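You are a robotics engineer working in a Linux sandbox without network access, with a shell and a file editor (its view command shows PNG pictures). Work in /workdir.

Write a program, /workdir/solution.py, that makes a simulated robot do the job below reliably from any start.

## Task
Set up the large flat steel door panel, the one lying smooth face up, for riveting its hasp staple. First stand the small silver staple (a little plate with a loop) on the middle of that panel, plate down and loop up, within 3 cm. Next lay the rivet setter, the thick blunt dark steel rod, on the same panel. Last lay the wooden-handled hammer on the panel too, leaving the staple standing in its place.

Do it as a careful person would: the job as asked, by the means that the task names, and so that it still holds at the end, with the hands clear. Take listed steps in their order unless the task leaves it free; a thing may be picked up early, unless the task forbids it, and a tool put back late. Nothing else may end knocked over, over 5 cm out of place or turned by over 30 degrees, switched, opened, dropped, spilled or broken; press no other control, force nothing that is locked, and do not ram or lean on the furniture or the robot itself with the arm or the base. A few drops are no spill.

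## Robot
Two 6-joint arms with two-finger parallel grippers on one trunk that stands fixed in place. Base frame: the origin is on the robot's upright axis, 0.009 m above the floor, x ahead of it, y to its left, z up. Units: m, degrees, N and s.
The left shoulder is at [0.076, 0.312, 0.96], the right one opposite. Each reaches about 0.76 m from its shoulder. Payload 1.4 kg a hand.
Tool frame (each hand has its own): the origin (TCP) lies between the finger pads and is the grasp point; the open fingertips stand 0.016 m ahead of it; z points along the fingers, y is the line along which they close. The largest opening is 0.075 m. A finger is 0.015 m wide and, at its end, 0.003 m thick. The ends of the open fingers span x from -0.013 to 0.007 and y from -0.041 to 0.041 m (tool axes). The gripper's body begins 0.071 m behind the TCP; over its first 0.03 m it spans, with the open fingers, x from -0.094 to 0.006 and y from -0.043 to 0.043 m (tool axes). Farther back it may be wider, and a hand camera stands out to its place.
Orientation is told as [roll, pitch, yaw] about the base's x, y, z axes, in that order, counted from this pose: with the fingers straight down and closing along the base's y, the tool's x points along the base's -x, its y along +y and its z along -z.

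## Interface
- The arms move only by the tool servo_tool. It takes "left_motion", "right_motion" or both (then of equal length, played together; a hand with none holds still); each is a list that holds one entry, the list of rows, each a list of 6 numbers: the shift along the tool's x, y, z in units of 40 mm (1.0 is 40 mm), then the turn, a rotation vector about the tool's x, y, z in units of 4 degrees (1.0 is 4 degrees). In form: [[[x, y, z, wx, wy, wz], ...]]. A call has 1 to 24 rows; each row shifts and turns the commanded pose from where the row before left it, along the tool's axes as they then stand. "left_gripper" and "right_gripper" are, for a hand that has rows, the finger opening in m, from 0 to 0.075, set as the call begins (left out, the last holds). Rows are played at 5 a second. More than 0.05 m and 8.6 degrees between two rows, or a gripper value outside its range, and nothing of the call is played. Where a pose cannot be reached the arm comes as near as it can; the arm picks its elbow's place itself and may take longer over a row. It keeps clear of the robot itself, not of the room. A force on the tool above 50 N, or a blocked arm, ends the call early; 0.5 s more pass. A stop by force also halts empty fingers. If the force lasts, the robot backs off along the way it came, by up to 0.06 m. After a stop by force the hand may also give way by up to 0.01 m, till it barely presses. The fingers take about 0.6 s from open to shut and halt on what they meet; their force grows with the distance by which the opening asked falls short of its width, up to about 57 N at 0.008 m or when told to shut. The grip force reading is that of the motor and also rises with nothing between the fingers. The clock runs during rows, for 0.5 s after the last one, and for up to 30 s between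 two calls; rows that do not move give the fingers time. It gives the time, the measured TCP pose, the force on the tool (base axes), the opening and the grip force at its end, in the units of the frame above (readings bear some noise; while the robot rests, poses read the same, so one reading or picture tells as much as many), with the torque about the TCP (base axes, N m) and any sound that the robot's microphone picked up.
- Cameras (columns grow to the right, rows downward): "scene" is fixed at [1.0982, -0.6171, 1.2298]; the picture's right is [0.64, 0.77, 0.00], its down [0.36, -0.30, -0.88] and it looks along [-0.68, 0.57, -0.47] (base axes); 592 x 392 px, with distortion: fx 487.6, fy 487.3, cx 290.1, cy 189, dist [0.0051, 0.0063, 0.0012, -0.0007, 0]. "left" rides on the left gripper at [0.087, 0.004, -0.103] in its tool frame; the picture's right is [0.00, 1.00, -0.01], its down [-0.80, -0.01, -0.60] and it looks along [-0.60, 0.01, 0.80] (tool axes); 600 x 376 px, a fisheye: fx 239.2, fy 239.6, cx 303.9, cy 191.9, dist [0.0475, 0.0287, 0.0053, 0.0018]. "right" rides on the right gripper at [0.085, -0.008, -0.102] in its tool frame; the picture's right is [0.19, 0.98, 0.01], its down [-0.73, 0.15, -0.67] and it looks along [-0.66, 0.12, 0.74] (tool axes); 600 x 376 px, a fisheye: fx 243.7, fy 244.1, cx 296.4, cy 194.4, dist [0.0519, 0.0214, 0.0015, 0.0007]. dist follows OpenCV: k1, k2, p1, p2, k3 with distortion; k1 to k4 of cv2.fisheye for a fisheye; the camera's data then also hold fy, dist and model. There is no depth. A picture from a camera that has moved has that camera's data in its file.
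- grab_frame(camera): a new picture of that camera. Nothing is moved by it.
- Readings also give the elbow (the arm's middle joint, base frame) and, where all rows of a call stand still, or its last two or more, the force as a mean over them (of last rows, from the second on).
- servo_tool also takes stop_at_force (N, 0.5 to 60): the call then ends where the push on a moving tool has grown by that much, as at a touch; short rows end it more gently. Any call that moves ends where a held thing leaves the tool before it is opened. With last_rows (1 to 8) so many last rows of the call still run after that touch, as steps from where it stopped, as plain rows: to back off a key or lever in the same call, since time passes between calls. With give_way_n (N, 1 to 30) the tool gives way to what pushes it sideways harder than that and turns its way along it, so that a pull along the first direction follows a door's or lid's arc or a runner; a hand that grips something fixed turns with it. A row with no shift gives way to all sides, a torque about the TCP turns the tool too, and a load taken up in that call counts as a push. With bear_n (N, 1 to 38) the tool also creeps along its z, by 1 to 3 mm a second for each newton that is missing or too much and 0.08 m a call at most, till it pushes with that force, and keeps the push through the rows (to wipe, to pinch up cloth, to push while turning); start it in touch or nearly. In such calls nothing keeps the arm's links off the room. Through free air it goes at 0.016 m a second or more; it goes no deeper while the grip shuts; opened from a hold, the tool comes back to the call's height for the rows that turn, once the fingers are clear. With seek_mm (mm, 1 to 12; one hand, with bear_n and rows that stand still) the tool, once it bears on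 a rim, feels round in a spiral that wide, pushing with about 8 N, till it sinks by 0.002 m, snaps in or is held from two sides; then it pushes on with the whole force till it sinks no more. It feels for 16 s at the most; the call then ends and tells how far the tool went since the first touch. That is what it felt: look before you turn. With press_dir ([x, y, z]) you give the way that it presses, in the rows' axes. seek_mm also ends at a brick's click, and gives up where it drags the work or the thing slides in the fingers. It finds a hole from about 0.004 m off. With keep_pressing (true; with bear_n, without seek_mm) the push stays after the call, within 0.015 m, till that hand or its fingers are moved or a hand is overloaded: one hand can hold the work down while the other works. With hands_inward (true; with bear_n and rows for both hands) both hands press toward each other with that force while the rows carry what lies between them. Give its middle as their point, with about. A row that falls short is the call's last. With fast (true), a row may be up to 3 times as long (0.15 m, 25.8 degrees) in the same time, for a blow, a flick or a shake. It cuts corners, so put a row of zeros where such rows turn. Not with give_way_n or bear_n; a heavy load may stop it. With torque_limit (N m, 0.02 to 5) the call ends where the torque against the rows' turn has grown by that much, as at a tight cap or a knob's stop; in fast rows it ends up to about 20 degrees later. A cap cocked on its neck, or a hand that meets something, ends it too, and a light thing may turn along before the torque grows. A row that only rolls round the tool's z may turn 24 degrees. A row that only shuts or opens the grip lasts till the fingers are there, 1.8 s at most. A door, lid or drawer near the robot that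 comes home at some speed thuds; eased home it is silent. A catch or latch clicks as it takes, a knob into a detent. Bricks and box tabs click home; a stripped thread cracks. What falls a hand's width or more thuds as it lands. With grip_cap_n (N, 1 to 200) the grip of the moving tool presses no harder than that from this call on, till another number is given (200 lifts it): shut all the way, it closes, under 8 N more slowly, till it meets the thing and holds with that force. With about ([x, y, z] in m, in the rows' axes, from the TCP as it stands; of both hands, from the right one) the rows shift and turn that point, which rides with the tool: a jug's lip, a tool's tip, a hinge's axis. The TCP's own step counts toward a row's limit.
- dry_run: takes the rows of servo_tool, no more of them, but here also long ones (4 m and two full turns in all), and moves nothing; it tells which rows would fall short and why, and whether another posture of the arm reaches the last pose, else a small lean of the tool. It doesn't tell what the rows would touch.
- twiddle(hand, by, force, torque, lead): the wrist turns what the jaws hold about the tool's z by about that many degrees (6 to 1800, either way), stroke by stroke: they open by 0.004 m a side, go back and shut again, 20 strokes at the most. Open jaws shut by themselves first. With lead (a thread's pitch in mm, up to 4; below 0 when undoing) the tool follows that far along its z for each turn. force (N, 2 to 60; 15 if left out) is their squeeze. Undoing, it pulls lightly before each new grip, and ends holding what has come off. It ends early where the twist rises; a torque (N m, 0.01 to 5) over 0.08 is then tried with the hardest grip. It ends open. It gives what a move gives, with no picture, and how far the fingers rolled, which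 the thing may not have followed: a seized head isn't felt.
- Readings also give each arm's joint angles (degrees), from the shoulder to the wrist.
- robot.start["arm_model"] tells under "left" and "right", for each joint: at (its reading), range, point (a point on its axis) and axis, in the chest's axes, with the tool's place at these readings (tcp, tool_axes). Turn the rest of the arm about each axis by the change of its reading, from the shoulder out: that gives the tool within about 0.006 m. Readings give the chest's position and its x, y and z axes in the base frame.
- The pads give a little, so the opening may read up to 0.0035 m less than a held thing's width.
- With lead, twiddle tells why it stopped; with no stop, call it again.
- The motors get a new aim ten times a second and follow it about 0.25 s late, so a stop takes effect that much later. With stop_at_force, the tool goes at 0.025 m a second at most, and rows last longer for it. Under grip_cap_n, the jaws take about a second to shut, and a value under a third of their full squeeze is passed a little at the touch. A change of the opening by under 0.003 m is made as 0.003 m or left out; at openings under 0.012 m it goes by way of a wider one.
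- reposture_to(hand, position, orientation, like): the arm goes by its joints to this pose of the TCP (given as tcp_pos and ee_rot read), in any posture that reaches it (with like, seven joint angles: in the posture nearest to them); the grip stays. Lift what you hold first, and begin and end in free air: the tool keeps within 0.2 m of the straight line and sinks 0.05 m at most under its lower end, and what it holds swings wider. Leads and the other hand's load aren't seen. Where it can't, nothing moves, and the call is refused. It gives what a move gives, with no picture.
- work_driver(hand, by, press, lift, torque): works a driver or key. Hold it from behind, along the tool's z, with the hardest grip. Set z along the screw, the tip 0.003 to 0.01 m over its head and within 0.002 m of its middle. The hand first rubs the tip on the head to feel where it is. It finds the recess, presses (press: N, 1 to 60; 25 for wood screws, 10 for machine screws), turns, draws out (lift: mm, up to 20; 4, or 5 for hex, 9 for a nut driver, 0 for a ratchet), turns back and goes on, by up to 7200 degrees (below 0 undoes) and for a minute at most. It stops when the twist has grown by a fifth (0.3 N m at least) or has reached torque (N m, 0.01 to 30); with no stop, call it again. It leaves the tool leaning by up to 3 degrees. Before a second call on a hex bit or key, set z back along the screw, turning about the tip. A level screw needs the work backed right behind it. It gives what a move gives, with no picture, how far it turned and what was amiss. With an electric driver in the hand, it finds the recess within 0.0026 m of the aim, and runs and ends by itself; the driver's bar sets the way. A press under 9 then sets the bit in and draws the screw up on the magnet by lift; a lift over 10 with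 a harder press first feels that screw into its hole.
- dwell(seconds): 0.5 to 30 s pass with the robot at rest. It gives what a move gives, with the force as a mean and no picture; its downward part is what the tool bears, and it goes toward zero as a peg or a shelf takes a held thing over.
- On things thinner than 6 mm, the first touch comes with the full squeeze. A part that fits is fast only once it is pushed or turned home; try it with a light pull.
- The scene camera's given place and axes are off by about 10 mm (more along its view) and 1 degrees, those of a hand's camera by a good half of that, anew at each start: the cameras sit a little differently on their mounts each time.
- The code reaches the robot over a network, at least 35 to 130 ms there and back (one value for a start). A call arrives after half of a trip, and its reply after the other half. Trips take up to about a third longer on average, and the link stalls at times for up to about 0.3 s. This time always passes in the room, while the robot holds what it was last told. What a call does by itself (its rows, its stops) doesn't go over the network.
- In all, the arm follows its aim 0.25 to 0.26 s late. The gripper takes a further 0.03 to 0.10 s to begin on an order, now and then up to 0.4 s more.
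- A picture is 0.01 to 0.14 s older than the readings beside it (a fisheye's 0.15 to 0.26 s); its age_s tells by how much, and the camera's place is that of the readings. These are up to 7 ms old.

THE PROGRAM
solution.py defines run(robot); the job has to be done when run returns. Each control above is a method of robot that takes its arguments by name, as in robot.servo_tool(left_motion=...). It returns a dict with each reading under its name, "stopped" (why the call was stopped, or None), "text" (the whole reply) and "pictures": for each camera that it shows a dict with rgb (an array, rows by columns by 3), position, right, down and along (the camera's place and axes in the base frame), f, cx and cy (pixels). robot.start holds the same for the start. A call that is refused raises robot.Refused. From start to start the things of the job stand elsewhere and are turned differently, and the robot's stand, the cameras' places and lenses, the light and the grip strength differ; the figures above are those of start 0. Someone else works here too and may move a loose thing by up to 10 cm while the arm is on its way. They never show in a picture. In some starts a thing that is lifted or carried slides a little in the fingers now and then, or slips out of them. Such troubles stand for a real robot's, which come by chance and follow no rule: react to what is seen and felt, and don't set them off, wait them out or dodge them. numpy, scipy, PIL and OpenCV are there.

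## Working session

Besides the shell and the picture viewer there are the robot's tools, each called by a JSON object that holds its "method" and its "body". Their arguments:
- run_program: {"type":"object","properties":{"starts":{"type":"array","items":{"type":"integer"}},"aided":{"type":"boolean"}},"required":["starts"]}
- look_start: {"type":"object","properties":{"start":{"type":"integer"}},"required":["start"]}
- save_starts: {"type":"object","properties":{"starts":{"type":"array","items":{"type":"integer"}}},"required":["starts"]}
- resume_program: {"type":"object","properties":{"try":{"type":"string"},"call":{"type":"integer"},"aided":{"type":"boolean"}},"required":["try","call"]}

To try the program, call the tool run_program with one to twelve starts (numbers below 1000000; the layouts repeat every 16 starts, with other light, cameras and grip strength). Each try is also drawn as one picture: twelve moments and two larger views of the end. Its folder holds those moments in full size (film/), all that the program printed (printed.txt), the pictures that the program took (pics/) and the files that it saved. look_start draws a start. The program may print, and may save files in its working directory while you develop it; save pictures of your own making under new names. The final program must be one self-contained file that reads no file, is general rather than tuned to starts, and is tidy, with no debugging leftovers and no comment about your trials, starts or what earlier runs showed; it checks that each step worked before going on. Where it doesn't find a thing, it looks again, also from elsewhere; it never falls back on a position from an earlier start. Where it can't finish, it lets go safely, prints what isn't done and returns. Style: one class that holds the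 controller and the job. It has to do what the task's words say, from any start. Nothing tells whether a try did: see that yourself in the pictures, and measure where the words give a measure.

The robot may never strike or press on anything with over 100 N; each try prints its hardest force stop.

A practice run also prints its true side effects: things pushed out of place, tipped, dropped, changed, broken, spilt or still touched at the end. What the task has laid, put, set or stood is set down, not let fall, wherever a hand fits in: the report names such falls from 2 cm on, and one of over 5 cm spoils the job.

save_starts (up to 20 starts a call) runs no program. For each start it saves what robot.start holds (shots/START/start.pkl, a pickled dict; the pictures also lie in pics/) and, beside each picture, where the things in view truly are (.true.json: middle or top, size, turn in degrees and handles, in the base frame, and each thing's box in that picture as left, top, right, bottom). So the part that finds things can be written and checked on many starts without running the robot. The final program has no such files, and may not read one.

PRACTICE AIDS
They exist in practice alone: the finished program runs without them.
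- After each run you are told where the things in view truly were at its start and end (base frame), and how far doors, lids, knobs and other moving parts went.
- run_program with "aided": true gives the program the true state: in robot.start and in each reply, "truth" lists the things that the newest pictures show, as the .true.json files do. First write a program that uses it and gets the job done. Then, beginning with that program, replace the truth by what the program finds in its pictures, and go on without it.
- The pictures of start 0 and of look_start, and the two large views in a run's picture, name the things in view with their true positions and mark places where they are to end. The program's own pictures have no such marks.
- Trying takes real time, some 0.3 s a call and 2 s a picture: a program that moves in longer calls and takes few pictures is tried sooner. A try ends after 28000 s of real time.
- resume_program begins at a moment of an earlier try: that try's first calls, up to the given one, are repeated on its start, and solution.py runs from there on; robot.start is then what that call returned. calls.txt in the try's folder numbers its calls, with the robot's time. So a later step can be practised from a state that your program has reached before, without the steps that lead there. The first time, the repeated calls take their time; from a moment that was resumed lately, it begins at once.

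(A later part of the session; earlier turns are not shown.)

```bash
cd /workdir/dev; sed -n 1,420p main.py
```

```text
"""Sets up a steel door panel for riveting: the staple on its middle, then the rivet setter and the hammer on it.

Things are found by laying their outlines on the edges in the hand cameras' pictures. The arms' readings are some
degrees off, so each picture is first placed by the panel's outline, and a Kalman filter learns the arms' errors from that.

A pose is [x, y, z, roll, pitch, yaw]. The panel is [x, y, height of its top, yaw, scale]; all sizes grow with that scale.
"""
import re
from contextlib import suppress
from functools import lru_cache
from itertools import product
from types import SimpleNamespace

import cv2
import numpy as np
from scipy import ndimage
from scipy.linalg import block_diag
from scipy.spatial.transform import Rotation

# Geometry

UP = np.array([0.0, 0.0, 1.0])


def wrap(angle, period=360.0):
    return (angle + period / 2) % period - period / 2


def unit(degrees):
    return np.array([np.cos(np.radians(degrees)), np.sin(np.radians(degrees)), 0.0])


def yaw_axes(degrees):
    return np.array([unit(degrees), unit(degrees + 90), UP]).T


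def turn_axes(vector):
    return cv2.Rodrigues(np.asarray(vector, float))[0]


def apart(first, second):
    """Distance between two points, seen from above."""
    return np.linalg.norm(first[:2] - second[:2])


def make_pose(position, lean=0.0, heading=0.0):
    """A pose whose fingers lean away from straight down toward the heading, and close across it."""
    return np.array([*position, 0.0, -lean, heading], float)


def tool_axes(pose):
    return Rotation.from_euler("xyz", pose[3:], degrees=True).as_matrix() * [-1, 1, -1]


def raised(pose, height):
    return pose + [0, 0, height, 0, 0, 0]


def displaced(pose, twist):
    """The pose shifted by twist[:3] and turned about its TCP by the rotation vector twist[3:]."""
    turn = Rotation.from_rotvec(twist[3:]) * Rotation.from_euler("xyz", pose[3:], degrees=True)
    return pose + np.r_[twist[:3], wrap(turn.as_euler("xyz", degrees=True) - pose[3:])]


def motion_row(start, end):
    axes = tool_axes(start)
    turn = Rotation.from_matrix(axes.T @ tool_axes(end)).as_rotvec(degrees=True)
    return np.r_[axes.T @ (end - start)[:3] / 0.04, turn / 4].tolist()


def ball_row(start, end, radius, count):
    return np.c_[np.linspace(start, end, count), np.full(count, radius)]


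def in_room(balls, origin, axes, scale=1.0):
    return np.c_[scale * balls[:, :3] @ axes.T + origin, scale * balls[:, 3]]


def gap_between(first, second):
    return (np.linalg.norm(first[:, None, :3] - second[:, :3], axis=2) - first[:, 3:] - second[:, 3]).min(initial=1.0)


# The arms

HANDS = ("left", "right")
OTHER_HAND = {"left": "right", "right": "left"}
SIDE = {"left": 1, "right": -1}
SHOULDER = {hand: np.array([0.06, 0.3 * SIDE[hand], 0.96]) for hand in HANDS}
WRIST = np.array([-0.044, 0.0, -0.1663])
UPPER_ARM, FOREARM, WRIST_LINK, TIP = 0.264, 0.2522, 0.074, 0.016
STIFFNESS = np.array([80.0, 80.0, 10.0, 10.0])
CAMERA_LEAN = 47  # the lean at which the hand's camera meets a level handle that the fingers hold


def bearing(hand, point):
    reach = point[:2] - SHOULDER[hand][:2]
    return np.degrees(np.arctan2(reach[1], reach[0]))


def posture(hand, pose):
    """The arm's posture for a pose: its joints' places and axes, and the degrees to spare before a limit."""
    axes = tool_axes(pose)
    wrist = pose[:3] + axes @ WRIST
    out, side, _ = yaw_axes(bearing(hand, wrist)).T
    pitch = np.arctan2(axes[:, 2] @ out, axes[2, 2]) % (2 * np.pi)
    shoulder = SHOULDER[hand] + 0.02 * out
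    cuff = wrist - WRIST_LINK * (np.sin(pitch) * out + np.cos(pitch) * UP)
    span = cuff - shoulder
    cosine = (span @ span - UPPER_ARM ** 2 - FOREARM ** 2) / (2 * UPPER_ARM * FOREARM)
    bend = np.arccos(np.clip(cosine, -1, 1))
    swing = np.arctan2(span @ out, span[2]) - np.arctan2(FOREARM * np.sin(bend), UPPER_ARM + FOREARM * np.cos(bend))
    elbow = shoulder + UPPER_ARM * (np.sin(swing) * out + np.cos(swing) * UP)
    hinge = np.sin(pitch) * UP - np.cos(pitch) * out
    roll = np.degrees(np.arctan2(hinge @ axes[:, 1], -hinge @ axes[:, 0]))
    spare = min(101.8 - np.degrees(pitch - swing - bend), (116 - abs(roll)) / 2, (0.995 - cosine) * 70)
    return SimpleNamespace(spare=spare, joints=np.array([shoulder, elbow, cuff, wrist]), axes=np.array([side, side, side, hinge]))


def sag(hand, pose):
    """How the soft joints let the tool sink and tip for each newton that it bears."""
    arm = posture(hand, pose)
    levers = np.cross(arm.axes, pose[:3] - arm.joints)
    return -levers[:, 2] / STIFFNESS @ np.hstack([levers, arm.axes])


def within_reach(hand, pose):
    """The pose, with the fingers leant outward as far as the arm needs to take it."""
    arm = posture(hand, pose)
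    while arm.spare < 0.5:
        leant = displaced(pose, np.r_[0, 0, 0, -np.radians(0.7) * arm.axes[0]])
        spare, arm = arm.spare, posture(hand, leant)
        if arm.spare < spare + 0.05:
            break
        pose = leant
    return pose


def tip_drop(lean):
    """How far the lowest corner of the fingertips lies under the TCP."""
    return TIP * np.cos(np.radians(lean)) + 0.006 * np.sin(np.radians(lean))


def hand_bulk(pose, opening, camera):
    """The hand's camera and then its fingers, as balls."""
    balls = [[*camera, 0.012]]
    for back in (0.002, 0.012, 0.024, 0.038, 0.054, 0.072):
        radius = 0.0015 + 0.07 * back + 1.4 * back ** 2
        heel = radius - 0.003 - 0.6 * back - 9 * back ** 2
        for y in (opening / 2 + radius, -opening / 2 - radius):
            balls += list(ball_row((0.007 - radius, y, TIP - back), (heel, y, TIP - back), radius, 4))
    return in_room(np.array(balls), pose[:3], tool_axes(pose))


# Pictures

def to_pixels(view, points):
    """Fisheye projection of points of the base frame."""
    local = (points - view.place) @ view.axes
    radius = np.hypot(local[..., 0], local[..., 1]) + 1e-9
    angle = np.arctan2(radius, local[..., 2])
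    gain = angle * np.polyval([*view.dist[::-1], 1.0], angle ** 2) / radius
    return local[..., :2] * gain[..., None] * view.focal + view.centre


def project_edges(view, points, tangents):
    """Pixels of points on edges, and the edges' normals in the picture."""
    pixels = to_pixels(view, points)
    along = to_pixels(view, points + 1e-3 * tangents) - pixels
    return pixels, along[:, ::-1] * [-1, 1] / np.linalg.norm(along, axis=1, keepdims=True)


def sample(image, pixels):
    flat = np.clip(pixels, -9, 9999).astype(np.float32).reshape(-1, pixels.shape[-2], 2)
    return cv2.remap(image, flat, None, cv2.INTER_LINEAR).reshape(pixels.shape[:-1] + image.shape[2:])


def make_view(hand, picture, pose, opening, mount):
    """A picture with its camera, its tone (light, blue, red) and a mask of what the hand leaves free."""
    rgb = np.asarray(picture["rgb"], np.float32)
    axes = Rotation.from_matrix(np.array([picture[key] for key in ("right", "down", "along")]).T).as_matrix()
    view = SimpleNamespace(hand=hand, pose=pose, opening=opening, place=picture["position"] - tool_axes(pose) @ mount, axes=axes,
                           focal=np.array([picture["f"], picture["fy"]]), dist=np.array(picture["dist"]),
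                           centre=np.array([picture["cx"], picture["cy"]]))
    red, green, blue = cv2.split(np.log(cv2.GaussianBlur(rgb, (0, 0), 0.8) + 12))
    view.tone = cv2.merge([(red + green + blue) / 3, blue - (red + green) / 2, red - green])
    lit = (cv2.GaussianBlur(rgb.max(axis=2), (0, 0), 2) > 12).astype(np.uint8)
    free = cv2.fillConvexPoly(np.zeros_like(lit), cv2.convexHull(cv2.findNonZero(lit)), 1)
    sections = (TIP, -0.003, 0.003), (-0.02, -0.031, 0.010), (-0.056, -0.094, 0.028)
    hulls = [[(x, side * (opening / 2 + y), z) for z, heel, thick in pair for x in (heel, 0.007) for y in (0, thick)]
             for side in (-1, 1) for pair in (sections[:2], sections[1:])]
    across = np.linspace(-1, 1, 5) * max(opening / 2 + 0.03, 0.05)
    hulls.append([(x, y, z) for x in (-0.09, 0.007) for y in across for z in (-0.054, -0.12)])
    for hull in hulls:
        pixels = to_pixels(view, np.array(hull) @ tool_axes(pose).T + pose[:3])
        cv2.fillConvexPoly(free, cv2.convexHull(pixels.round().astype(np.int32)), 0)
    view.free = cv2.erode(free, np.ones((9, 9), np.uint8), borderValue=0).astype(np.float32)
    return view


def shifted(view, error):
    """The view as it is if the hand is off its reading by this twist."""
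    turn, tcp = turn_axes(error[3:]), view.pose[:3]
    return SimpleNamespace(**{**vars(view), "axes": turn @ view.axes, "place": tcp + error[:3] + turn @ (view.place - tcp)})


def ridges(strength, scale):
    """Thin the edge strengths along each profile to their peaks, placed to a fraction of a pixel."""
    before, after = np.roll(strength, 1, axis=1), np.roll(strength, -1, axis=1)
    peak = (strength > before) & (strength >= after) & (strength > 0)
    height = peak * strength ** 2 / (strength ** 2 + scale ** 2)
    shift = np.clip(0.5 * (after - before) / np.maximum(2 * strength - before - after, 1e-6), -0.5, 0.5)
    return (height * (1 - np.abs(shift)) + np.roll(height * np.maximum(shift, 0), 1, axis=1)
            + np.roll(height * np.maximum(-shift, 0), -1, axis=1))


def best_step(response, slopes, mean, cov, tries):
    """The step in an outline's parameters that lays the most of its points on strong edges."""
    reach = response.shape[1] // 2
    offsets, rows, info = np.arange(-reach, reach + 1.0), np.arange(len(response)), np.linalg.inv(cov)
    steps = np.random.default_rng(0).multivariate_normal(mean, cov, tries)
    steps[0] = 0
    outer = (slopes[:, :, None] * slopes[:, None, :]).reshape(len(slopes), -1)

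    def lookup(table):
        at = np.clip(steps @ slopes.T + reach, 0, 2 * reach - 1e-6)
        low = at.astype(int)
        return table[rows, low] * (low + 1 - at) + table[rows, low + 1] * (at - low)

    response = response * (np.abs(offsets) < reach - 1)
    for blur in (5.0, 3.0, 1.8, 1.0) if tries > 1 else (1.5, 1.0):
        kernel = np.exp(-0.5 * ((offsets[:, None] - offsets) / blur) ** 2)
        mass = response @ kernel
        target = (response * offsets) @ kernel / (mass + 1e-9)
        for _ in range(4):
            pull = 0.5 * lookup(mass / (mass + 0.3)) / blur ** 2
            normal = (pull @ outer).reshape(-1, *cov.shape) + info
            steps = np.linalg.solve(normal, ((pull * lookup(target)) @ slopes + info @ mean)[..., None])[..., 0]
    support = lookup(np.minimum(mass, 1))
    gain = 0.5 * np.log1p(support / 0.3).sum(axis=1) - 0.5 * (((steps - mean) @ info) * (steps - mean)).sum(axis=1)
    best = np.argmax(gain)
    return steps[best], np.linalg.inv(normal[best]), support[best], gain[best]


def fit_outline(outline, edges, view, mean, cov, tries):
    """Fit outline(params), which gives pixels and outward normals, to the view under a Gaussian prior."""
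    params = np.array(mean, float)
    nudges = np.diag(np.sqrt(np.diag(cov)) * 1e-3)
    for count, reach in ((tries, 45), (1, 8), (1, 8)):
        pixels, normals = outline(params)
        slopes = np.array([((outline(params + nudge)[0] - pixels) * normals).sum(axis=1) / nudge.sum() for nudge in nudges]).T
        profiles = pixels[:, None] + np.arange(-reach - 1, reach + 2)[:, None] * normals[:, None]
        tone, free = sample(view.tone, profiles), sample(view.free, profiles) > 0.99
        response = edges(tone[:, :-2] - tone[:, 2:]) * (free[:, :-2] & free[:, 2:])
        step, spread, support, gain = best_step(response, slopes, mean - params, cov, count)
        params = params + step
    seen = free[:, reach + 1]
    return SimpleNamespace(params=params, cov=spread, gain=gain, seen=seen.sum(), match=support[seen].sum() / max(seen.sum(), 1))


def finger_outline(view, mount):
    back = np.linspace(0.003, 0.03, 14)
    inner = np.c_[-0.0022 - 0.77 * back, np.full(14, -0.0006), TIP - back][::-1]
    tip = np.c_[np.full(6, 0.006), np.linspace(0.0004, 0.0014, 6), np.full(6, TIP)]
    outer = np.c_[np.full(14, 0.007), 0.0017 + 0.14 * back + 1.45 * back ** 2, TIP - back]
    points, tangents, axes = [], [], tool_axes(view.pose)
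    for side in (-1, 1):
        for edge in (inner, tip, outer):
            points.append((edge + [0, view.opening / 2, 0]) * [1, side, 1] + mount)
            tangents.append(-side * np.gradient(points[-1], axis=0))
    return project_edges(view, np.vstack(points) @ axes.T + view.pose[:3], np.vstack(tangents) @ axes.T)


def find_mount(shot):
    """How far the camera sits off its given place on the hand, by the open fingers in its picture."""
    view = make_view(*shot, np.zeros(3))
    view.free[:] = 1
    along = tool_axes(view.pose).T @ view.axes[:, 2]
    return fit_outline(lambda mount: finger_outline(view, mount), lambda step: ridges(-step[..., 0], 0.08), view,
                       np.zeros(3), 0.004 ** 2 * np.eye(3) + 0.007 ** 2 * np.outer(along, along), 300)


# The panel, and the arms' errors against it

PANEL_HALF = np.array([0.232, 0.147])
PANEL_THICKNESS = 0.028
# The edges of its top as start, end and number of points. The last is the seam beside its lip.
PANEL_EDGES = (((0.2306, 0.1476, -0.0012), (-0.2336, 0.1476, -0.0012), 36),
               ((-0.2336, 0.1476, -0.0012), (-0.2336, -0.1223, -0.0012), 28),
               ((0.2306, -0.1223, -0.0012), (0.2306, 0.1476, -0.0012), 28),
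               ((-0.2455, -0.147, 0), (0.2455, -0.147, 0), 36),
               ((-0.2455, -0.1223, 0), (-0.2455, -0.147, 0), 4),
               ((0.2455, -0.147, 0), (0.2455, -0.1223, 0), 4),
               ((-0.2336, -0.1223, 0), (0.2306, -0.1223, 0), 28))
PANEL_POINTS = np.vstack([np.linspace(start, end, 2 * count + 1)[1::2] for start, end, count in PANEL_EDGES])
PANEL_TANGENTS = np.vstack([[np.subtract(end, start)] * count for start, end, count in PANEL_EDGES])
SEAM = slice(-PANEL_EDGES[-1][2], None)

# An arm's error is a twist (mm, degrees) in the tool's axes, one in the arm's plane and four that grow with its posture.
ERROR_UNITS = np.r_[[1e-3] * 3, [np.pi / 180] * 3]
ARM_SPREAD = np.r_[2, 2, 1.5, 0.5, 0.5, 3, 3, 2, 2.5, 2, 2.7, 1.3,
                   [1.5, 1.5, 1.2, 0.3, 0.3, 0.3] * 2, [1.5, 5, 1.5, 0.4, 0.4, 0.4] * 2]
VIEW_SPREAD = np.array([1.5, 1.5, 1.5, 0.25, 0.25, 0.25]) * ERROR_UNITS


def panel_middle(panel):
    return panel[:3] + yaw_axes(panel[3]) @ [-0.001, 0.005, 0]


def on_panel_axes(panel, points):
    return ((points - panel[:3]) @ yaw_axes(panel[3]))[..., :2]


def panel_margin(panel, points):
    """How far points lie inside the panel's edge, seen from above."""
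    return (PANEL_HALF * panel[4] - np.abs(on_panel_axes(panel, points))).min(axis=-1)


def off_panel(panel, point):
    """The direction that leads away from the panel across its nearest edge."""
    place = on_panel_axes(panel, point)
    nearest = np.argmin(PANEL_HALF * panel[4] - np.abs(place))
    return np.sign(place[nearest]) * yaw_axes(panel[3])[:, nearest]


def surface_height(panel, points):
    return panel[2] - PANEL_THICKNESS * panel[4] * (panel_margin(panel, points) < 0)


def gap_to_panel(panel, balls):
    beyond = np.c_[np.abs(on_panel_axes(panel, balls[:, :3])) - (PANEL_HALF + [0.006, 0]) * panel[4], balls[:, 2] - panel[2]]
    return (np.linalg.norm(np.maximum(beyond, 0), axis=1) + np.minimum(beyond.max(axis=1), 0) - balls[:, 3]).min()


def panel_outline(view, panel):
    axes = yaw_axes(panel[3])
    return project_edges(view, panel[4] * PANEL_POINTS @ axes.T + panel[:3], PANEL_TANGENTS @ axes.T)


def panel_edges(step):
    """The steel is lighter and bluer than the bench; the seam may show either way."""
    strength = step[..., 0] + 1.5 * step[..., 1]
    strength[SEAM] = np.abs(step[SEAM, :, 0])
    return ridges(strength, 0.06)


def panel_guesses(view, count=2):
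    """Rough places for the panel: level rectangles of its shape whose sides lie on edges of steel."""
    cell, level = 0.006, 0.8
    grid = np.arange(-0.6, 0.6, cell)
    found = []
    for yaw in np.arange(0, 180, 6.0):
        ground = [0.55, 0, level] + grid[None, :, None] * unit(yaw) + grid[:, None, None] * unit(yaw + 90)
        pixels = to_pixels(view, ground)
        free = cv2.erode(sample(view.free, pixels), np.ones((3, 3))) > 0.99
        dv, du = np.gradient(sample(view.tone, pixels) @ np.float32([1, 1.5, 0]))
        slope = np.hypot(du, dv) + 1e-6
        rises = [cv2.dilate(np.float32(np.where(free, np.maximum(rise / slope, 0) ** 6 * slope / (slope + 0.05), 0.25)), np.ones(slack))
                 for rise, slack in ((du, (1, 5)), (-du, (1, 5)), (dv, (5, 1)), (-dv, (5, 1)))]
        for height in np.arange(0.68, 0.93, 0.015):
            scale, zoom = height / 0.753, (view.place[2] - level) / (view.place[2] - height)
            a, b = np.round(np.array([0.232, 0.14]) * scale * zoom / cell).astype(int)
            score = sum(np.sqrt(np.abs(ndimage.shift(cv2.blur(rise, box), shift, order=0))) for rise, box, shift in
                        zip(rises, [(1, 2 * b)] * 2 + [(2 * a, 1)] * 2, [(0, a), (0, -a), (b, 0), (-b, 0)]))
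            spot = ground[np.unravel_index(np.argmax(score), score.shape)]
            found.append((score.max(), np.r_[view.place + (spot - view.place) / zoom, yaw, scale]))
    guesses = []
    for _, guess in sorted(found, key=lambda entry: -entry[0]):
        if len(guesses) < count and all(np.linalg.norm((guess - other)[:3]) > 0.05 or abs(wrap(guess[3] - other[3], 180)) > 13
                                        for other in guesses):
            guesses.append(guess)
    return [guess + [0, 0, 0, flip, 0] for guess in guesses for flip in (0, -180)]


def new_belief(panel):
    """Mean and covariance of the panel and both arms' errors. A larger workplace is also a higher one."""
    cov = np.diag(np.r_[0.04, 0.04, 0.02, 5, 0.03, ARM_SPREAD, ARM_SPREAD] ** 2)
    larger = np.zeros(len(cov))
    larger[[2, 4]] = 0.03, 0.04
    return np.r_[panel, np.zeros(len(cov) - 5)], cov + np.outer(larger, larger)


def error_basis(hand, pose):
    """The matrix that gives a hand's error at this pose from a belief's mean."""
    axes, reach = tool_axes(pose), pose[:3] - SHOULDER[hand]
    plane = yaw_axes(bearing(hand, pose[:3] + axes @ WRIST))
    fingers = plane.T @ axes[:, 2]
    factors = 1, (reach @ plane[:, 0] - 0.45) / 0.15, (reach[2] + 0.05) / 0.12, (fingers[0] - 0.3) / 0.25, fingers[1] / 0.25
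    own = np.hstack([block_diag(axes, axes) * ERROR_UNITS] + [block_diag(plane, plane) * ERROR_UNITS * f for f in factors])
    return np.hstack([np.zeros((6, 5)), own * (hand == "left"), own * (hand == "right")])


def register(belief, view):
    """Place a view by the panel's edges. Gives the new belief and the view, astray if the edges are not where they should be."""
    mean, cov = belief
    pick = np.vstack([np.eye(5, len(mean)), error_basis(view.hand, view.pose)])
    expected, doubt = pick @ mean, pick @ cov @ pick.T + np.diag(np.r_[np.zeros(5), VIEW_SPREAD] ** 2)
    fit = fit_outline(lambda params: panel_outline(shifted(view, params[5:]), params[:5]), panel_edges, view, expected, doubt, 200)
    telling = fit.seen >= 45 and view.place[2] - mean[2] > 0.06
    found = telling and fit.match > 0.72
    view = shifted(view, (fit.params if found else expected)[5:])
    view.gain, view.astray = fit.gain * found, telling and not found
    if found:
        gain = cov @ pick.T @ np.linalg.inv(doubt)
        belief = mean + gain @ (fit.params - expected), cov - gain @ (doubt - fit.cov) @ gain.T
    return belief, view


def register_all(panel, views):
    """How well the views bear out a guess at the panel, and the belief that they lead to."""
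    total, belief = 0.0, new_belief(panel)
    for view in views:
        belief, view = register(belief, view)
        total += view.gain
    return total, belief


# The staple, the setter and the hammer

def line(start, end, count, rounding=0.0, flat=0.0):
    """An edge of a thing, given in mm: its points, the radius of its rounding and half the height of its upright face."""
```

```bash
cd /workdir/dev; sed -n 420,830p main.py
```

```text
    """An edge of a thing, given in mm: its points, the radius of its rounding and half the height of its upright face."""
    return np.c_[np.linspace(start, end, count), np.broadcast_to(rounding, count), np.full(count, flat)] / 1000


def arc(centre, first, second, degrees, rounding=0.0):
    points = [centre + unit(angle)[:2] @ [first, second] for angle in np.linspace(*degrees, 8)]
    return np.c_[points, np.full(8, rounding), np.zeros(8)] / 1000


def both_sides(*curves):
    return [side for curve in curves for side in (curve, curve[::-1])]


def both_ends(*curves):
    return [end for curve in curves for end in (curve, curve * [-1, -1, 1, 1, 1])]


# A part is a set of edges, counter-clockwise from above, and its looks: the ways in which it may differ from what
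# lies round it, as weights of light, blue, red and light without glints.
MIRROR = (-7, 7, -7, 0), (7, 7, -7, 0), (0, 12, -12, 0)
WOOD = (0, -8, 8, 0), (0, -5, 5, -3), (5, -5, 5, 0)
GLINT = ((5, 0, 0, -5),)
PLATE = both_ends(line((9.9, -10.5, 1), (9.9, 10.5, 1), 8), line((7, 13.6, 1), (-7, 13.6, 1), 6)), MIRROR
HOLES = both_ends(arc((0, 8.3, 1), (0, 1.8, 0), (1.8, 0, 0), (0, 315))), MIRROR
LOOP = [line((6.8, 0, 4), (6.8, 0, 13), 5, 0.7), arc((0, 0, 12.3), (6.8, 0, 0), (0, 0, 6.8), (20, 160), 0.7),
        line((-6.8, 0, 13), (-6.8, 0, 4), 5, 0.7), arc((0, 0, 12.3), (4.4, 0, 0), (0, 0, -4.4), (20, 335), 0.7)], ((-6, 0, 0, 0),)
SHANK = (both_ends(line((29, 0, 13.5), (-29, 0, 13.5), 14, 11.6), line((38, -6, 13.5), (38, 6, 13.5), 5, 5, 7)),
         ((0, 6, -6, -2), (0, 2, -2, -7)))
STREAKS = both_sides(line((27, 0, 13.5), (-27, 0, 13.5), 12, 8)), GLINT
HEAD = both_ends(line((4, -40, 14), (4, 40, 14), 16, 9, 5), line((6, 37, 14), (-6, 37, 14), 5, 9, 3)), ((0, 3, -3, -9),)
CHEEK = both_ends(line((9.5, -13, 26), (9.5, 13, 26), 8), line((7, 16.5, 26), (-7, 16.5, 26), 5)), GLINT
HANDLE = (both_sides(line((-70, 0, 13), (-20, 0, 14), 10, 9), line((-150, 0, 11), (-80, 0, 12), 8, np.linspace(11.5, 9.8, 8)))
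          + [line((-13.5, -6, 22), (-13.5, 6, 22), 5)], WOOD)
LEVEL = 0.015

# The things, in the order of the job. The fingers close across a thing's x axis.
#   clutter: how much edges round about count against it
#   sure, likely: the likeness that a first and a repeated sighting need
#   bulk, balance: the room it takes, as balls, and the place along x of its centre of mass
#   grips: the places along x where it can be taken, with fingers so wide open and their tips so high over the ground
#   run_in: how far along x the fingers move as they come down, to keep off the hammer's head
#   widths: the least and greatest opening of a good hold
MODELS = {
    "staple": SimpleNamespace(
        parts=(PLATE, LOOP, HOLES), yaws=np.arange(0, 180, 10), clutter=1.5, sure=0.6, likely=0.45,
        bulk=np.array([[x, y, 0.001, 0.001] for x in (-0.01, 0.01) for y in (-0.014, 0.014)] + [[0, 0, 0.0125, 0.0075]]),
        balance=0.0, grips=(0.0,), opening=0.026, tip_height=0.006, run_in=0.0, widths=(0.0004, 0.02), weight=0.0),
    "setter": SimpleNamespace(
        parts=(SHANK, STREAKS), yaws=np.arange(0, 180, 7.5), clutter=1.0, sure=0.48, likely=0.39,
        bulk=ball_row((-0.029, 0, 0.0135), (0.029, 0, 0.0135), 0.0135, 6),
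        balance=0.0, grips=(0.0,), opening=0.052, tip_height=0.004, run_in=0.0, widths=(0.016, 0.036), weight=3.0),
    "hammer": SimpleNamespace(
        parts=(HEAD, HANDLE, CHEEK), yaws=np.arange(0, 360, 4), clutter=0.0, sure=0.45, likely=0.36,
        bulk=np.vstack([ball_row((0.004, -0.033, 0.014), (0.004, 0.033, 0.014), 0.014, 6),
                        ball_row((-0.018, 0, 0.014), (-0.238, 0, 0.01), 0.01, 20)]),
        balance=-0.018, grips=(-0.029, -0.05, -0.07, -0.09), opening=0.052, tip_height=0.003, run_in=0.03,
        widths=(0.013, 0.032), weight=3.8),
}


def make_thing(name, origin, yaw, tilt=0.0, roll=0.0):
    """A thing that rests on its origin. A tilt raises its -x end, a roll its +y side."""
    axes = Rotation.from_euler("xyz", (roll, tilt, yaw), degrees=True).as_matrix()
    return SimpleNamespace(name=name, model=MODELS[name], origin=np.array(origin, float), axes=axes,
                           yaw=yaw, tilt=tilt, roll=roll, likeness=0.0)


def bulk(thing, panel):
    return in_room(thing.model.bulk, thing.origin, thing.axes, panel[4])


def restings(name, panel, point, yaw):
    """The ways in which a thing may lie over this point: flat, or propped up by the panel's edge."""
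    flat = make_thing(name, np.r_[point[:2], surface_height(panel, point)], yaw)
    balls = bulk(flat, panel)
    props = (panel[2] - flat.origin[2]) * (panel_margin(panel, balls[:, :3]) > -balls[:, 3])
    if name == "staple" or not props.any():
        return [flat]
    slopes = np.array(list(product(np.linspace(-0.6, 0.6, 41), repeat=2)))
    lifts = (props - panel[4] * slopes @ flat.model.bulk[:, :2].T).max(axis=1)
    lowest = np.argmin(lifts + flat.model.balance * slopes[:, 0] + 1e-4 * np.abs(slopes).sum(axis=1))
    tilt, roll = np.degrees(np.arctan(slopes[lowest] * [-1, 1]))
    return [flat, make_thing(name, flat.origin + lifts[lowest] * UP, yaw, tilt, roll)]


def in_sight(view, panel, points):
    """Whether points are in the picture and hidden neither by the hand nor by the panel."""
    rays = points - view.place
    crossing = view.place + rays * (panel[2] - view.place[2]) / np.minimum(rays[..., 2:], -1e-3)
    hidden = (points[..., 2] < panel[2] - 0.006) & (panel_margin(panel, crossing) > 0)
    return (sample(view.free, to_pixels(view, points)) > 0.99) & ~hidden


def steepness(view, points):
    """The sine of the angle at which the camera looks down on the points."""
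    rays = view.place - points
    return rays[..., 2] / np.linalg.norm(rays, axis=-1)


def silhouette(curve, axes, eye):
    """Points and outward normals of an edge as they are seen from the eye, all told from the thing's origin."""
    points = curve[:, :3] @ axes.T
    normals = np.cross(points - eye, np.gradient(points, axis=0))
    normals /= np.linalg.norm(normals, axis=1, keepdims=True)
    return points + curve[:, 3:4] * normals + curve[:, 4:] * np.tanh(5 * normals[:, 2:]) * UP, normals


def edge_probes(curve, axes, eye, cell):
    """Where an edge shows in level maps of the picture: columns of the cell's x and y, the map's level and the edge's facing."""
    points, normals = silhouette(curve, axes, eye)
    levels = np.round(points[:, 2:] / LEVEL)
    points = points + (eye - points) * (levels * LEVEL - points[:, 2:]) / np.maximum(eye[2] - points[:, 2:], 0.02)
    facings = 10 * np.round(np.degrees(np.arctan2(normals[:, 1], normals[:, 0])) / 10)
    return np.c_[np.round(points[:, :2] / cell), levels, facings].astype(int)


def match_parts(parts, view, panel, origin, radius, turns, cell, slack=1, stride=1, flat=False):
    """How well the picture's edges bear out each part, for each turn and each spot of a grid round the origin."""
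    eye = view.place - origin
    probes = [[[edge_probes(curve * panel[4], axes * [-1, -1, 1] if part is LOOP and axes[:, 1] @ eye > 0 else axes, eye, cell)
                for curve in part[0]] for axes in turns] for part in parts]
    cells = np.vstack([curve[:, :2] for part in probes for turn in part for curve in turn] + [[0, 0]])
    (left, low), (right, high), half = cells.min(axis=0), cells.max(axis=0), int(radius / cell)
    y, x = np.mgrid[low - half:high + half + 1, left - half:right + half + 1] * cell
    ground = origin + np.dstack([x, y, 0 * x])
    if not flat:
        ground[..., 2] = surface_height(panel, ground)

    def window(image, i, j):
        return image[j - low:j - low + 2 * half + 1:stride, i - left:i - left + 2 * half + 1:stride]

    @lru_cache(None)
    def layer(level):
        points = ground + level * LEVEL * UP
        tone = cv2.GaussianBlur(sample(view.tone, to_pixels(view, points)), (0, 0), 0.7)
        disc = cv2.getStructuringElement(cv2.MORPH_ELLIPSE, (int(0.01 / cell) * 2 + 1,) * 2)
        return np.dstack([tone, cv2.morphologyEx(tone[..., 0], cv2.MORPH_OPEN, disc)]), in_sight(view, panel, points)

    @lru_cache(None)
    def slopes(level, look):
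        dy, dx = np.gradient(layer(level)[0] @ np.float32(look))
        slope = np.hypot(dx, dy) + np.float32(1e-6)
        return dx / slope, dy / slope, slope ** 2 / (slope ** 2 + 15 * cell + 0.3 * cv2.blur(slope, (7, 7)) ** 2)

    @lru_cache(80)
    def edges(level, look, facing):
        dx, dy, strength = slopes(level, look)
        agree = np.maximum(cv2.addWeighted(dx, -unit(facing)[0], dy, -unit(facing)[1], 0), 0.1)
        response = cv2.dilate(cv2.pow(agree, 12) * strength, np.ones((2 * slack + 1,) * 2))
        return np.where(layer(level)[1], response, np.float32(0.2))

    def support(curves, look):
        shares = [sum(window(edges(level, look, facing), i, j) for i, j, level, facing in curve.tolist()) / len(curve)
                  for curve in curves]
        return np.prod(np.add(shares, 0.1), axis=0) ** (1 / len(curves)) - 0.1

    scores = [[np.max([support(curves, look) for look in part[1]], axis=0) for curves in turned] for part, turned in zip(parts, probes)]
    return np.maximum(scores, 0), window(ground, 0, 0)


def likeness(name, scores):
    """One score from those of the parts. The staple's plate can vanish against steel, so its loop may stand in for it."""
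    if name == "staple":
        return 0.8 * np.maximum(scores[0], 0.4 * scores[0] + 0.7 * scores[1]) + 0.3 * scores[2:].sum(axis=0)
    if name == "setter":
        return scores[0] ** 0.7 * scores[1] ** 0.3
    return (scores[0] * scores[1]) ** 0.4 * scores[2] ** 0.2


def thing_guesses(name, view, panel, centre, radius, count):
    """The likeliest rough places for a thing round the centre. The staple's holes are too small for this."""
    model, small = MODELS[name], name == "staple"
    scores, spots = match_parts([part for part in model.parts if part is not HOLES], view, panel, centre, radius,
                                [yaw_axes(yaw) for yaw in model.yaws], 0.002, slack=0 if small else 1, stride=1 if small else 2)
    scores = likeness(name, scores)
    best = scores.max(axis=0) * (steepness(view, spots) > 0.4) * in_sight(view, panel, spots + 0.01 * UP)
    guesses = []
    for _ in range(count):
        row, column = np.unravel_index(np.argmax(best), best.shape)
        if best[row, column] > 0:
            guesses += restings(name, panel, spots[row, column], model.yaws[np.argmax(scores[:, row, column])])
        best[np.linalg.norm(spots - spots[row, column], axis=2) < 0.025] = 0
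    return guesses


def clutter_round(thing, view, panel):
    """The share of the ground just round a thing's first part that shows edges."""
    half = np.abs(np.vstack(thing.model.parts[0][0])) @ [[1, 0, 0], [0, 1, 0], [0, 0, 0], [1, 1, 0], [0, 0, 0]]
    square = np.clip([1.25 * unit(angle) for angle in np.arange(0, 360, 7.5)], -1, 1)
    ring = np.vstack([square * (half.max(axis=0) + margin) for margin in (0.012, 0.02, 0.028)])
    points = thing.origin + panel[4] * ring @ yaw_axes(thing.yaw).T
    slopes = sample(np.hypot(*np.gradient(view.tone[..., 0])), to_pixels(view, points))[in_sight(view, panel, points)]
    return np.sum(slopes ** 2 / (slopes ** 2 + 0.01)) / max(len(slopes), 1)


def fit_thing(guess, view, panel, radius=0.009):
    """The thing as it lies best on the picture near a guess, with its likeness."""
    name, model = guess.name, guess.model
    if name == "staple":
        yaws, cell = np.arange(0, 180, 7.5), 0.0007
    else:
        yaws, cell = guess.yaw + model.yaws[1] * np.linspace(-1.5, 1.5, 9), 0.0012
    turns = [yaw_axes(yaw - guess.yaw) @ guess.axes for yaw in yaws]
    scores, spots = match_parts(model.parts, view, panel, guess.origin, radius, turns, cell, flat=True)
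    scores = likeness(name, scores)
    best = np.unravel_index(np.argmax(scores), scores.shape)
    thing = make_thing(name, spots[best[1:]], yaws[best[0]], guess.tilt, guess.roll)
    thing.likeness = scores[best] * (1 - model.clutter * clutter_round(thing, view, panel))
    return thing


def likeliest_first(things):
    return sorted(things, key=lambda thing: -thing.likeness)


# The job

HOVER, CLOSE, HIGH = 0.125, 0.21, 0.29  # heights of the camera over what it inspects
CARRY_GAP = 0.015  # room under a carried thing
TOUCH_LAG = 0.008  # a hand that stays this far over its commanded pose, and sinks no more, rests on something
SKID = 0.009  # how far the soft wrist lets the staple skid outward as it is set down
ATTEMPTS = 8
# Rounds of wide views, each view told by how far ahead of the panel and to either side of it the hands look.
SURVEYS = (((-0.06, 0.42), (0.05, 0.33)), ((-0.08, 0.17), (0.04, 0.17)), ((-0.16, 0.33), (-0.08, 0.58)))


class RivetingSetUp:
    """The controller and the job. Poses are where the hand truly is; readings and aims are in the robot's own terms."""

    def __init__(self, robot):
        self.robot = robot
        self.state = robot.start
        self.aim = {hand: self.reading(hand) for hand in HANDS}
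        self.load = dict.fromkeys(HANDS, 0.0)
        self.mount = {hand: np.zeros(3) for hand in HANDS}
        self.belief = new_belief(np.array([0.55, 0.0, 0.9, 90.0, 1.0]))
        self.surveys = {}
        self.things = {}
        self.holder = None

    @property
    def panel(self):
        return self.belief[0][:5]

    @property
    def bench(self):
        return self.panel[2] - PANEL_THICKNESS * self.panel[4]

    def reading(self, hand):
        return np.r_[self.state[f"{hand}_tcp_pos"], self.state[f"{hand}_ee_rot"]]

    def opening(self, hand):
        return self.state[f"{hand}_gripper_width"]

    def lag(self, hand):
        return self.reading(hand)[2] - self.aim[hand][2]

    def pose(self, hand):
        reading = self.reading(hand)
        return displaced(reading, error_basis(hand, reading) @ self.belief[0])

    def as_read(self, hand, pose):
        return displaced(pose, -error_basis(hand, pose) @ self.belief[0])

    def reaches(self, hand, pose, spare=2.0):
        return posture(hand, self.as_read(hand, pose)).spare >= spare

    def camera_body(self, hand):
        start = self.robot.start
        picture, axes = start["pictures"][hand], tool_axes(np.r_[0, 0, 0, start[f"{hand}_ee_rot"]])
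        return axes.T @ (picture["position"] - 0.011 * np.array(picture["along"]) - start[f"{hand}_tcp_pos"]) - self.mount[hand]

    # Moving

    def play(self, aims, speed=0.15, rest=1, grip=None):
        """Take the commanded poses straight to the aims and rest for some rows. False if the robot ended the move early."""
        steps = np.array([aim - self.aim[hand] for hand, aim in aims.items()])
        shift, turn = np.linalg.norm(steps.reshape(-1, 2, 3), axis=2).max(axis=0)
        count = int(np.ceil(max(5 * shift / speed, turn / 5)))
        path = [np.array([self.aim[hand] for hand in aims])]
        for ways in np.linspace(path[0], path[0] + steps, count + 1)[1:]:
            ways = np.array([within_reach(hand, way) for hand, way in zip(aims, ways)])
            turn = np.linalg.norm((ways - path[-1])[:, 3:], axis=1).max()
            path += list(np.linspace(path[-1], ways, int(turn / 6.3) + 2)[1:])
        path += path[-1:] * rest
        for first in range(0, len(path) - 1, 24):
            parts = dict(zip(aims, np.swapaxes(path[first:first + 25], 0, 1)))
            call = {f"{hand}_motion": [[motion_row(*pair) for pair in zip(part, part[1:])]] for hand, part in parts.items()}
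            if grip is not None:
                call.update({f"{hand}_gripper": float(grip) for hand in aims})
            self.state = self.robot.servo_tool(**call)
            if self.state["stopped"]:
                self.aim.update({hand: self.reading(hand) for hand in aims})
                return False
            short_row = re.search(r"out of reach\D*(\d+)", self.state["text"])
            if short_row:
                for hand, part in parts.items():
                    self.command(hand, part[:int(short_row[1])][-1])
                return False
            self.aim.update({hand: part[-1] for hand, part in parts.items()})
        return True

    def command(self, hand, aim):
        """Give a nearby aim outright, as a row that falls short leaves the commanded pose unknown."""
        self.aim[hand] = aim
        for pose in (aim, self.reading(hand)):
            with suppress(self.robot.Refused):
                self.state = self.robot.reposture_to(hand=hand, position=pose[:3].tolist(), orientation=pose[3:].tolist(),
                                                     like=self.state[f"{hand}_joint angles"])
                self.aim[hand] = pose
                return

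    def aim_for(self, hand, pose):
        reading = self.as_read(hand, pose)
        return displaced(reading, -self.load[hand] * sag(hand, reading))

    def move(self, hand, pose, **how):
        return self.play({hand: self.aim_for(hand, pose)}, **how)

    def settle(self, hand, pose, within):
        """Work against the joints' friction until the tool is at the pose or meets something. Gives what is left to go."""
        for _ in range(5):
            miss = pose - self.pose(hand)
            aim = self.aim[hand] + miss
            pressing = self.lag(hand) > 0.011 and miss[2] < 0 or np.linalg.norm((aim - self.aim_for(hand, pose))[:3]) > 0.022
            if np.abs(miss[:3]).max() < within or pressing or not self.play({hand: aim}, speed=0.04):
                break
        return np.abs((pose - self.pose(hand))[:3]).max()

    def travel(self, hand, pose, grip=None):
        """Move an empty hand, high enough to pass over everything."""
        here, safe = self.pose(hand), self.bench + 0.105
        if apart(pose, here) > 0.03 or abs(pose[5] - here[5]) > 15:
            for way in (here, pose):
                if way[2] < safe - 0.01:
                    self.move(hand, raised(way, safe - way[2]), rest=0)
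        return self.move(hand, pose, rest=2, grip=grip)

    def park(self, hand):
        pose = make_pose((0.28, 0.42 * SIDE[hand], 1.01), 6)
        if np.linalg.norm((pose - self.pose(hand))[:3]) > 0.03:
            self.travel(hand, pose)

    # Seeing

    def shot(self, hand):
        return hand, self.robot.grab_frame(camera=hand)["pictures"][hand], self.reading(hand), self.opening(hand)

    def look(self, hand):
        """A new picture, placed in the room by the panel's edges."""
        mean, cov = self.belief
        drift = np.zeros(len(mean))
        drift[[0, 1, 3]] = 0.002, 0.002, 0.4
        self.belief, view = register((mean, cov + np.diag(drift ** 2)), make_view(*self.shot(hand), self.mount[hand]))
        return view

    def viewpoint(self, hand, target, height, heading):
        """The steepest pose from which the camera has the target in the open part of its picture."""
        for lean in range(0, 50, 2):
            pose = make_pose((0, 0, 0), lean, heading)
            camera = target + height * (UP - np.tan(np.radians(lean + 18)) * unit(heading))
            pose[:3] = camera - tool_axes(pose) @ self.camera_body(hand)
            pose[0] = max(pose[0], 0.27)
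            if self.reaches(hand, pose):
                break
        return pose

    def find_panel(self):
        """Look from above with both hands, from more places if need be, until the panel and the cameras' mounts are clear."""
        self.play({hand: raised(self.aim[hand], max(1.0 - self.aim[hand][2], 0)) for hand in HANDS})
        shots, mounts = [], {hand: [] for hand in HANDS}
        for x, y, z, lean, grip in ((0.32, 0.14, 1.05, 15, 0.075), (0.44, 0.15, 1.05, 23, 0.0), (0.38, 0.22, 1.08, 25, 0.075),
                                    (0.3, 0.15, 1.1, 28, 0.06), (0.5, 0.15, 1.08, 35, 0.075)):
            self.play({hand: make_pose((x, y * SIDE[hand], z), lean) for hand in HANDS}, rest=3, grip=grip)
            for hand in HANDS:
                shots.append(self.shot(hand))
                if grip:
                    mounts[hand].append(find_mount(shots[-1]))
            if len(shots) < 4:
                continue
            fits = {hand: max(mounts[hand], key=lambda fit: fit.match) for hand in HANDS}
            self.mount = {hand: fit.params for hand, fit in fits.items()}
            views = [make_view(*shot, self.mount[shot[0]]) for shot in shots]
            trials = [register_all(guess, views[i:] + views[:i]) for i in range(-4, 0) for guess in panel_guesses(views[i])]
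            _, (mean, _) = max(trials, key=lambda trial: trial[0])
            total, belief = register_all(mean[:5], views)
            if total > 230 and all(fit.match > 0.7 for fit in fits.values()):
                break
        if total < 150:
            raise RuntimeError("the panel was not found")
        self.belief = belief

    def survey(self, ahead, aside):
        """Wide views of the bench to both sides, each with the point that it looks at."""
        if (ahead, aside) not in self.surveys:
            views = []
            for hand in sorted(HANDS, key=lambda hand: self.pose(hand)[1] * SIDE[hand]):
                target = np.r_[self.panel[:2] + [ahead, aside * SIDE[hand]], self.bench]
                self.travel(hand, self.viewpoint(hand, target, min(0.34, 1.14 - self.bench), 0.0), 0.0)
                views.append((self.look(hand), target))
            self.surveys[ahead, aside] = views
        return self.surveys[ahead, aside]

    def sightings(self, name, view, centre, radius, count):
        """What looks like the thing round the centre and is none of the other things, best first."""
        fits = [fit_thing(guess, view, self.panel, 0.02 if guess.tilt or guess.roll else 0.009)
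                for guess in thing_guesses(name, view, self.panel, centre, radius, count)]
        return likeliest_first(fit for fit in fits if gap_between(bulk(fit, self.panel), self.obstacles(name)) > -0.008)

    def leads(self, name, views):
        """The places that are most worth a close look, by all the wide views that show them."""
```

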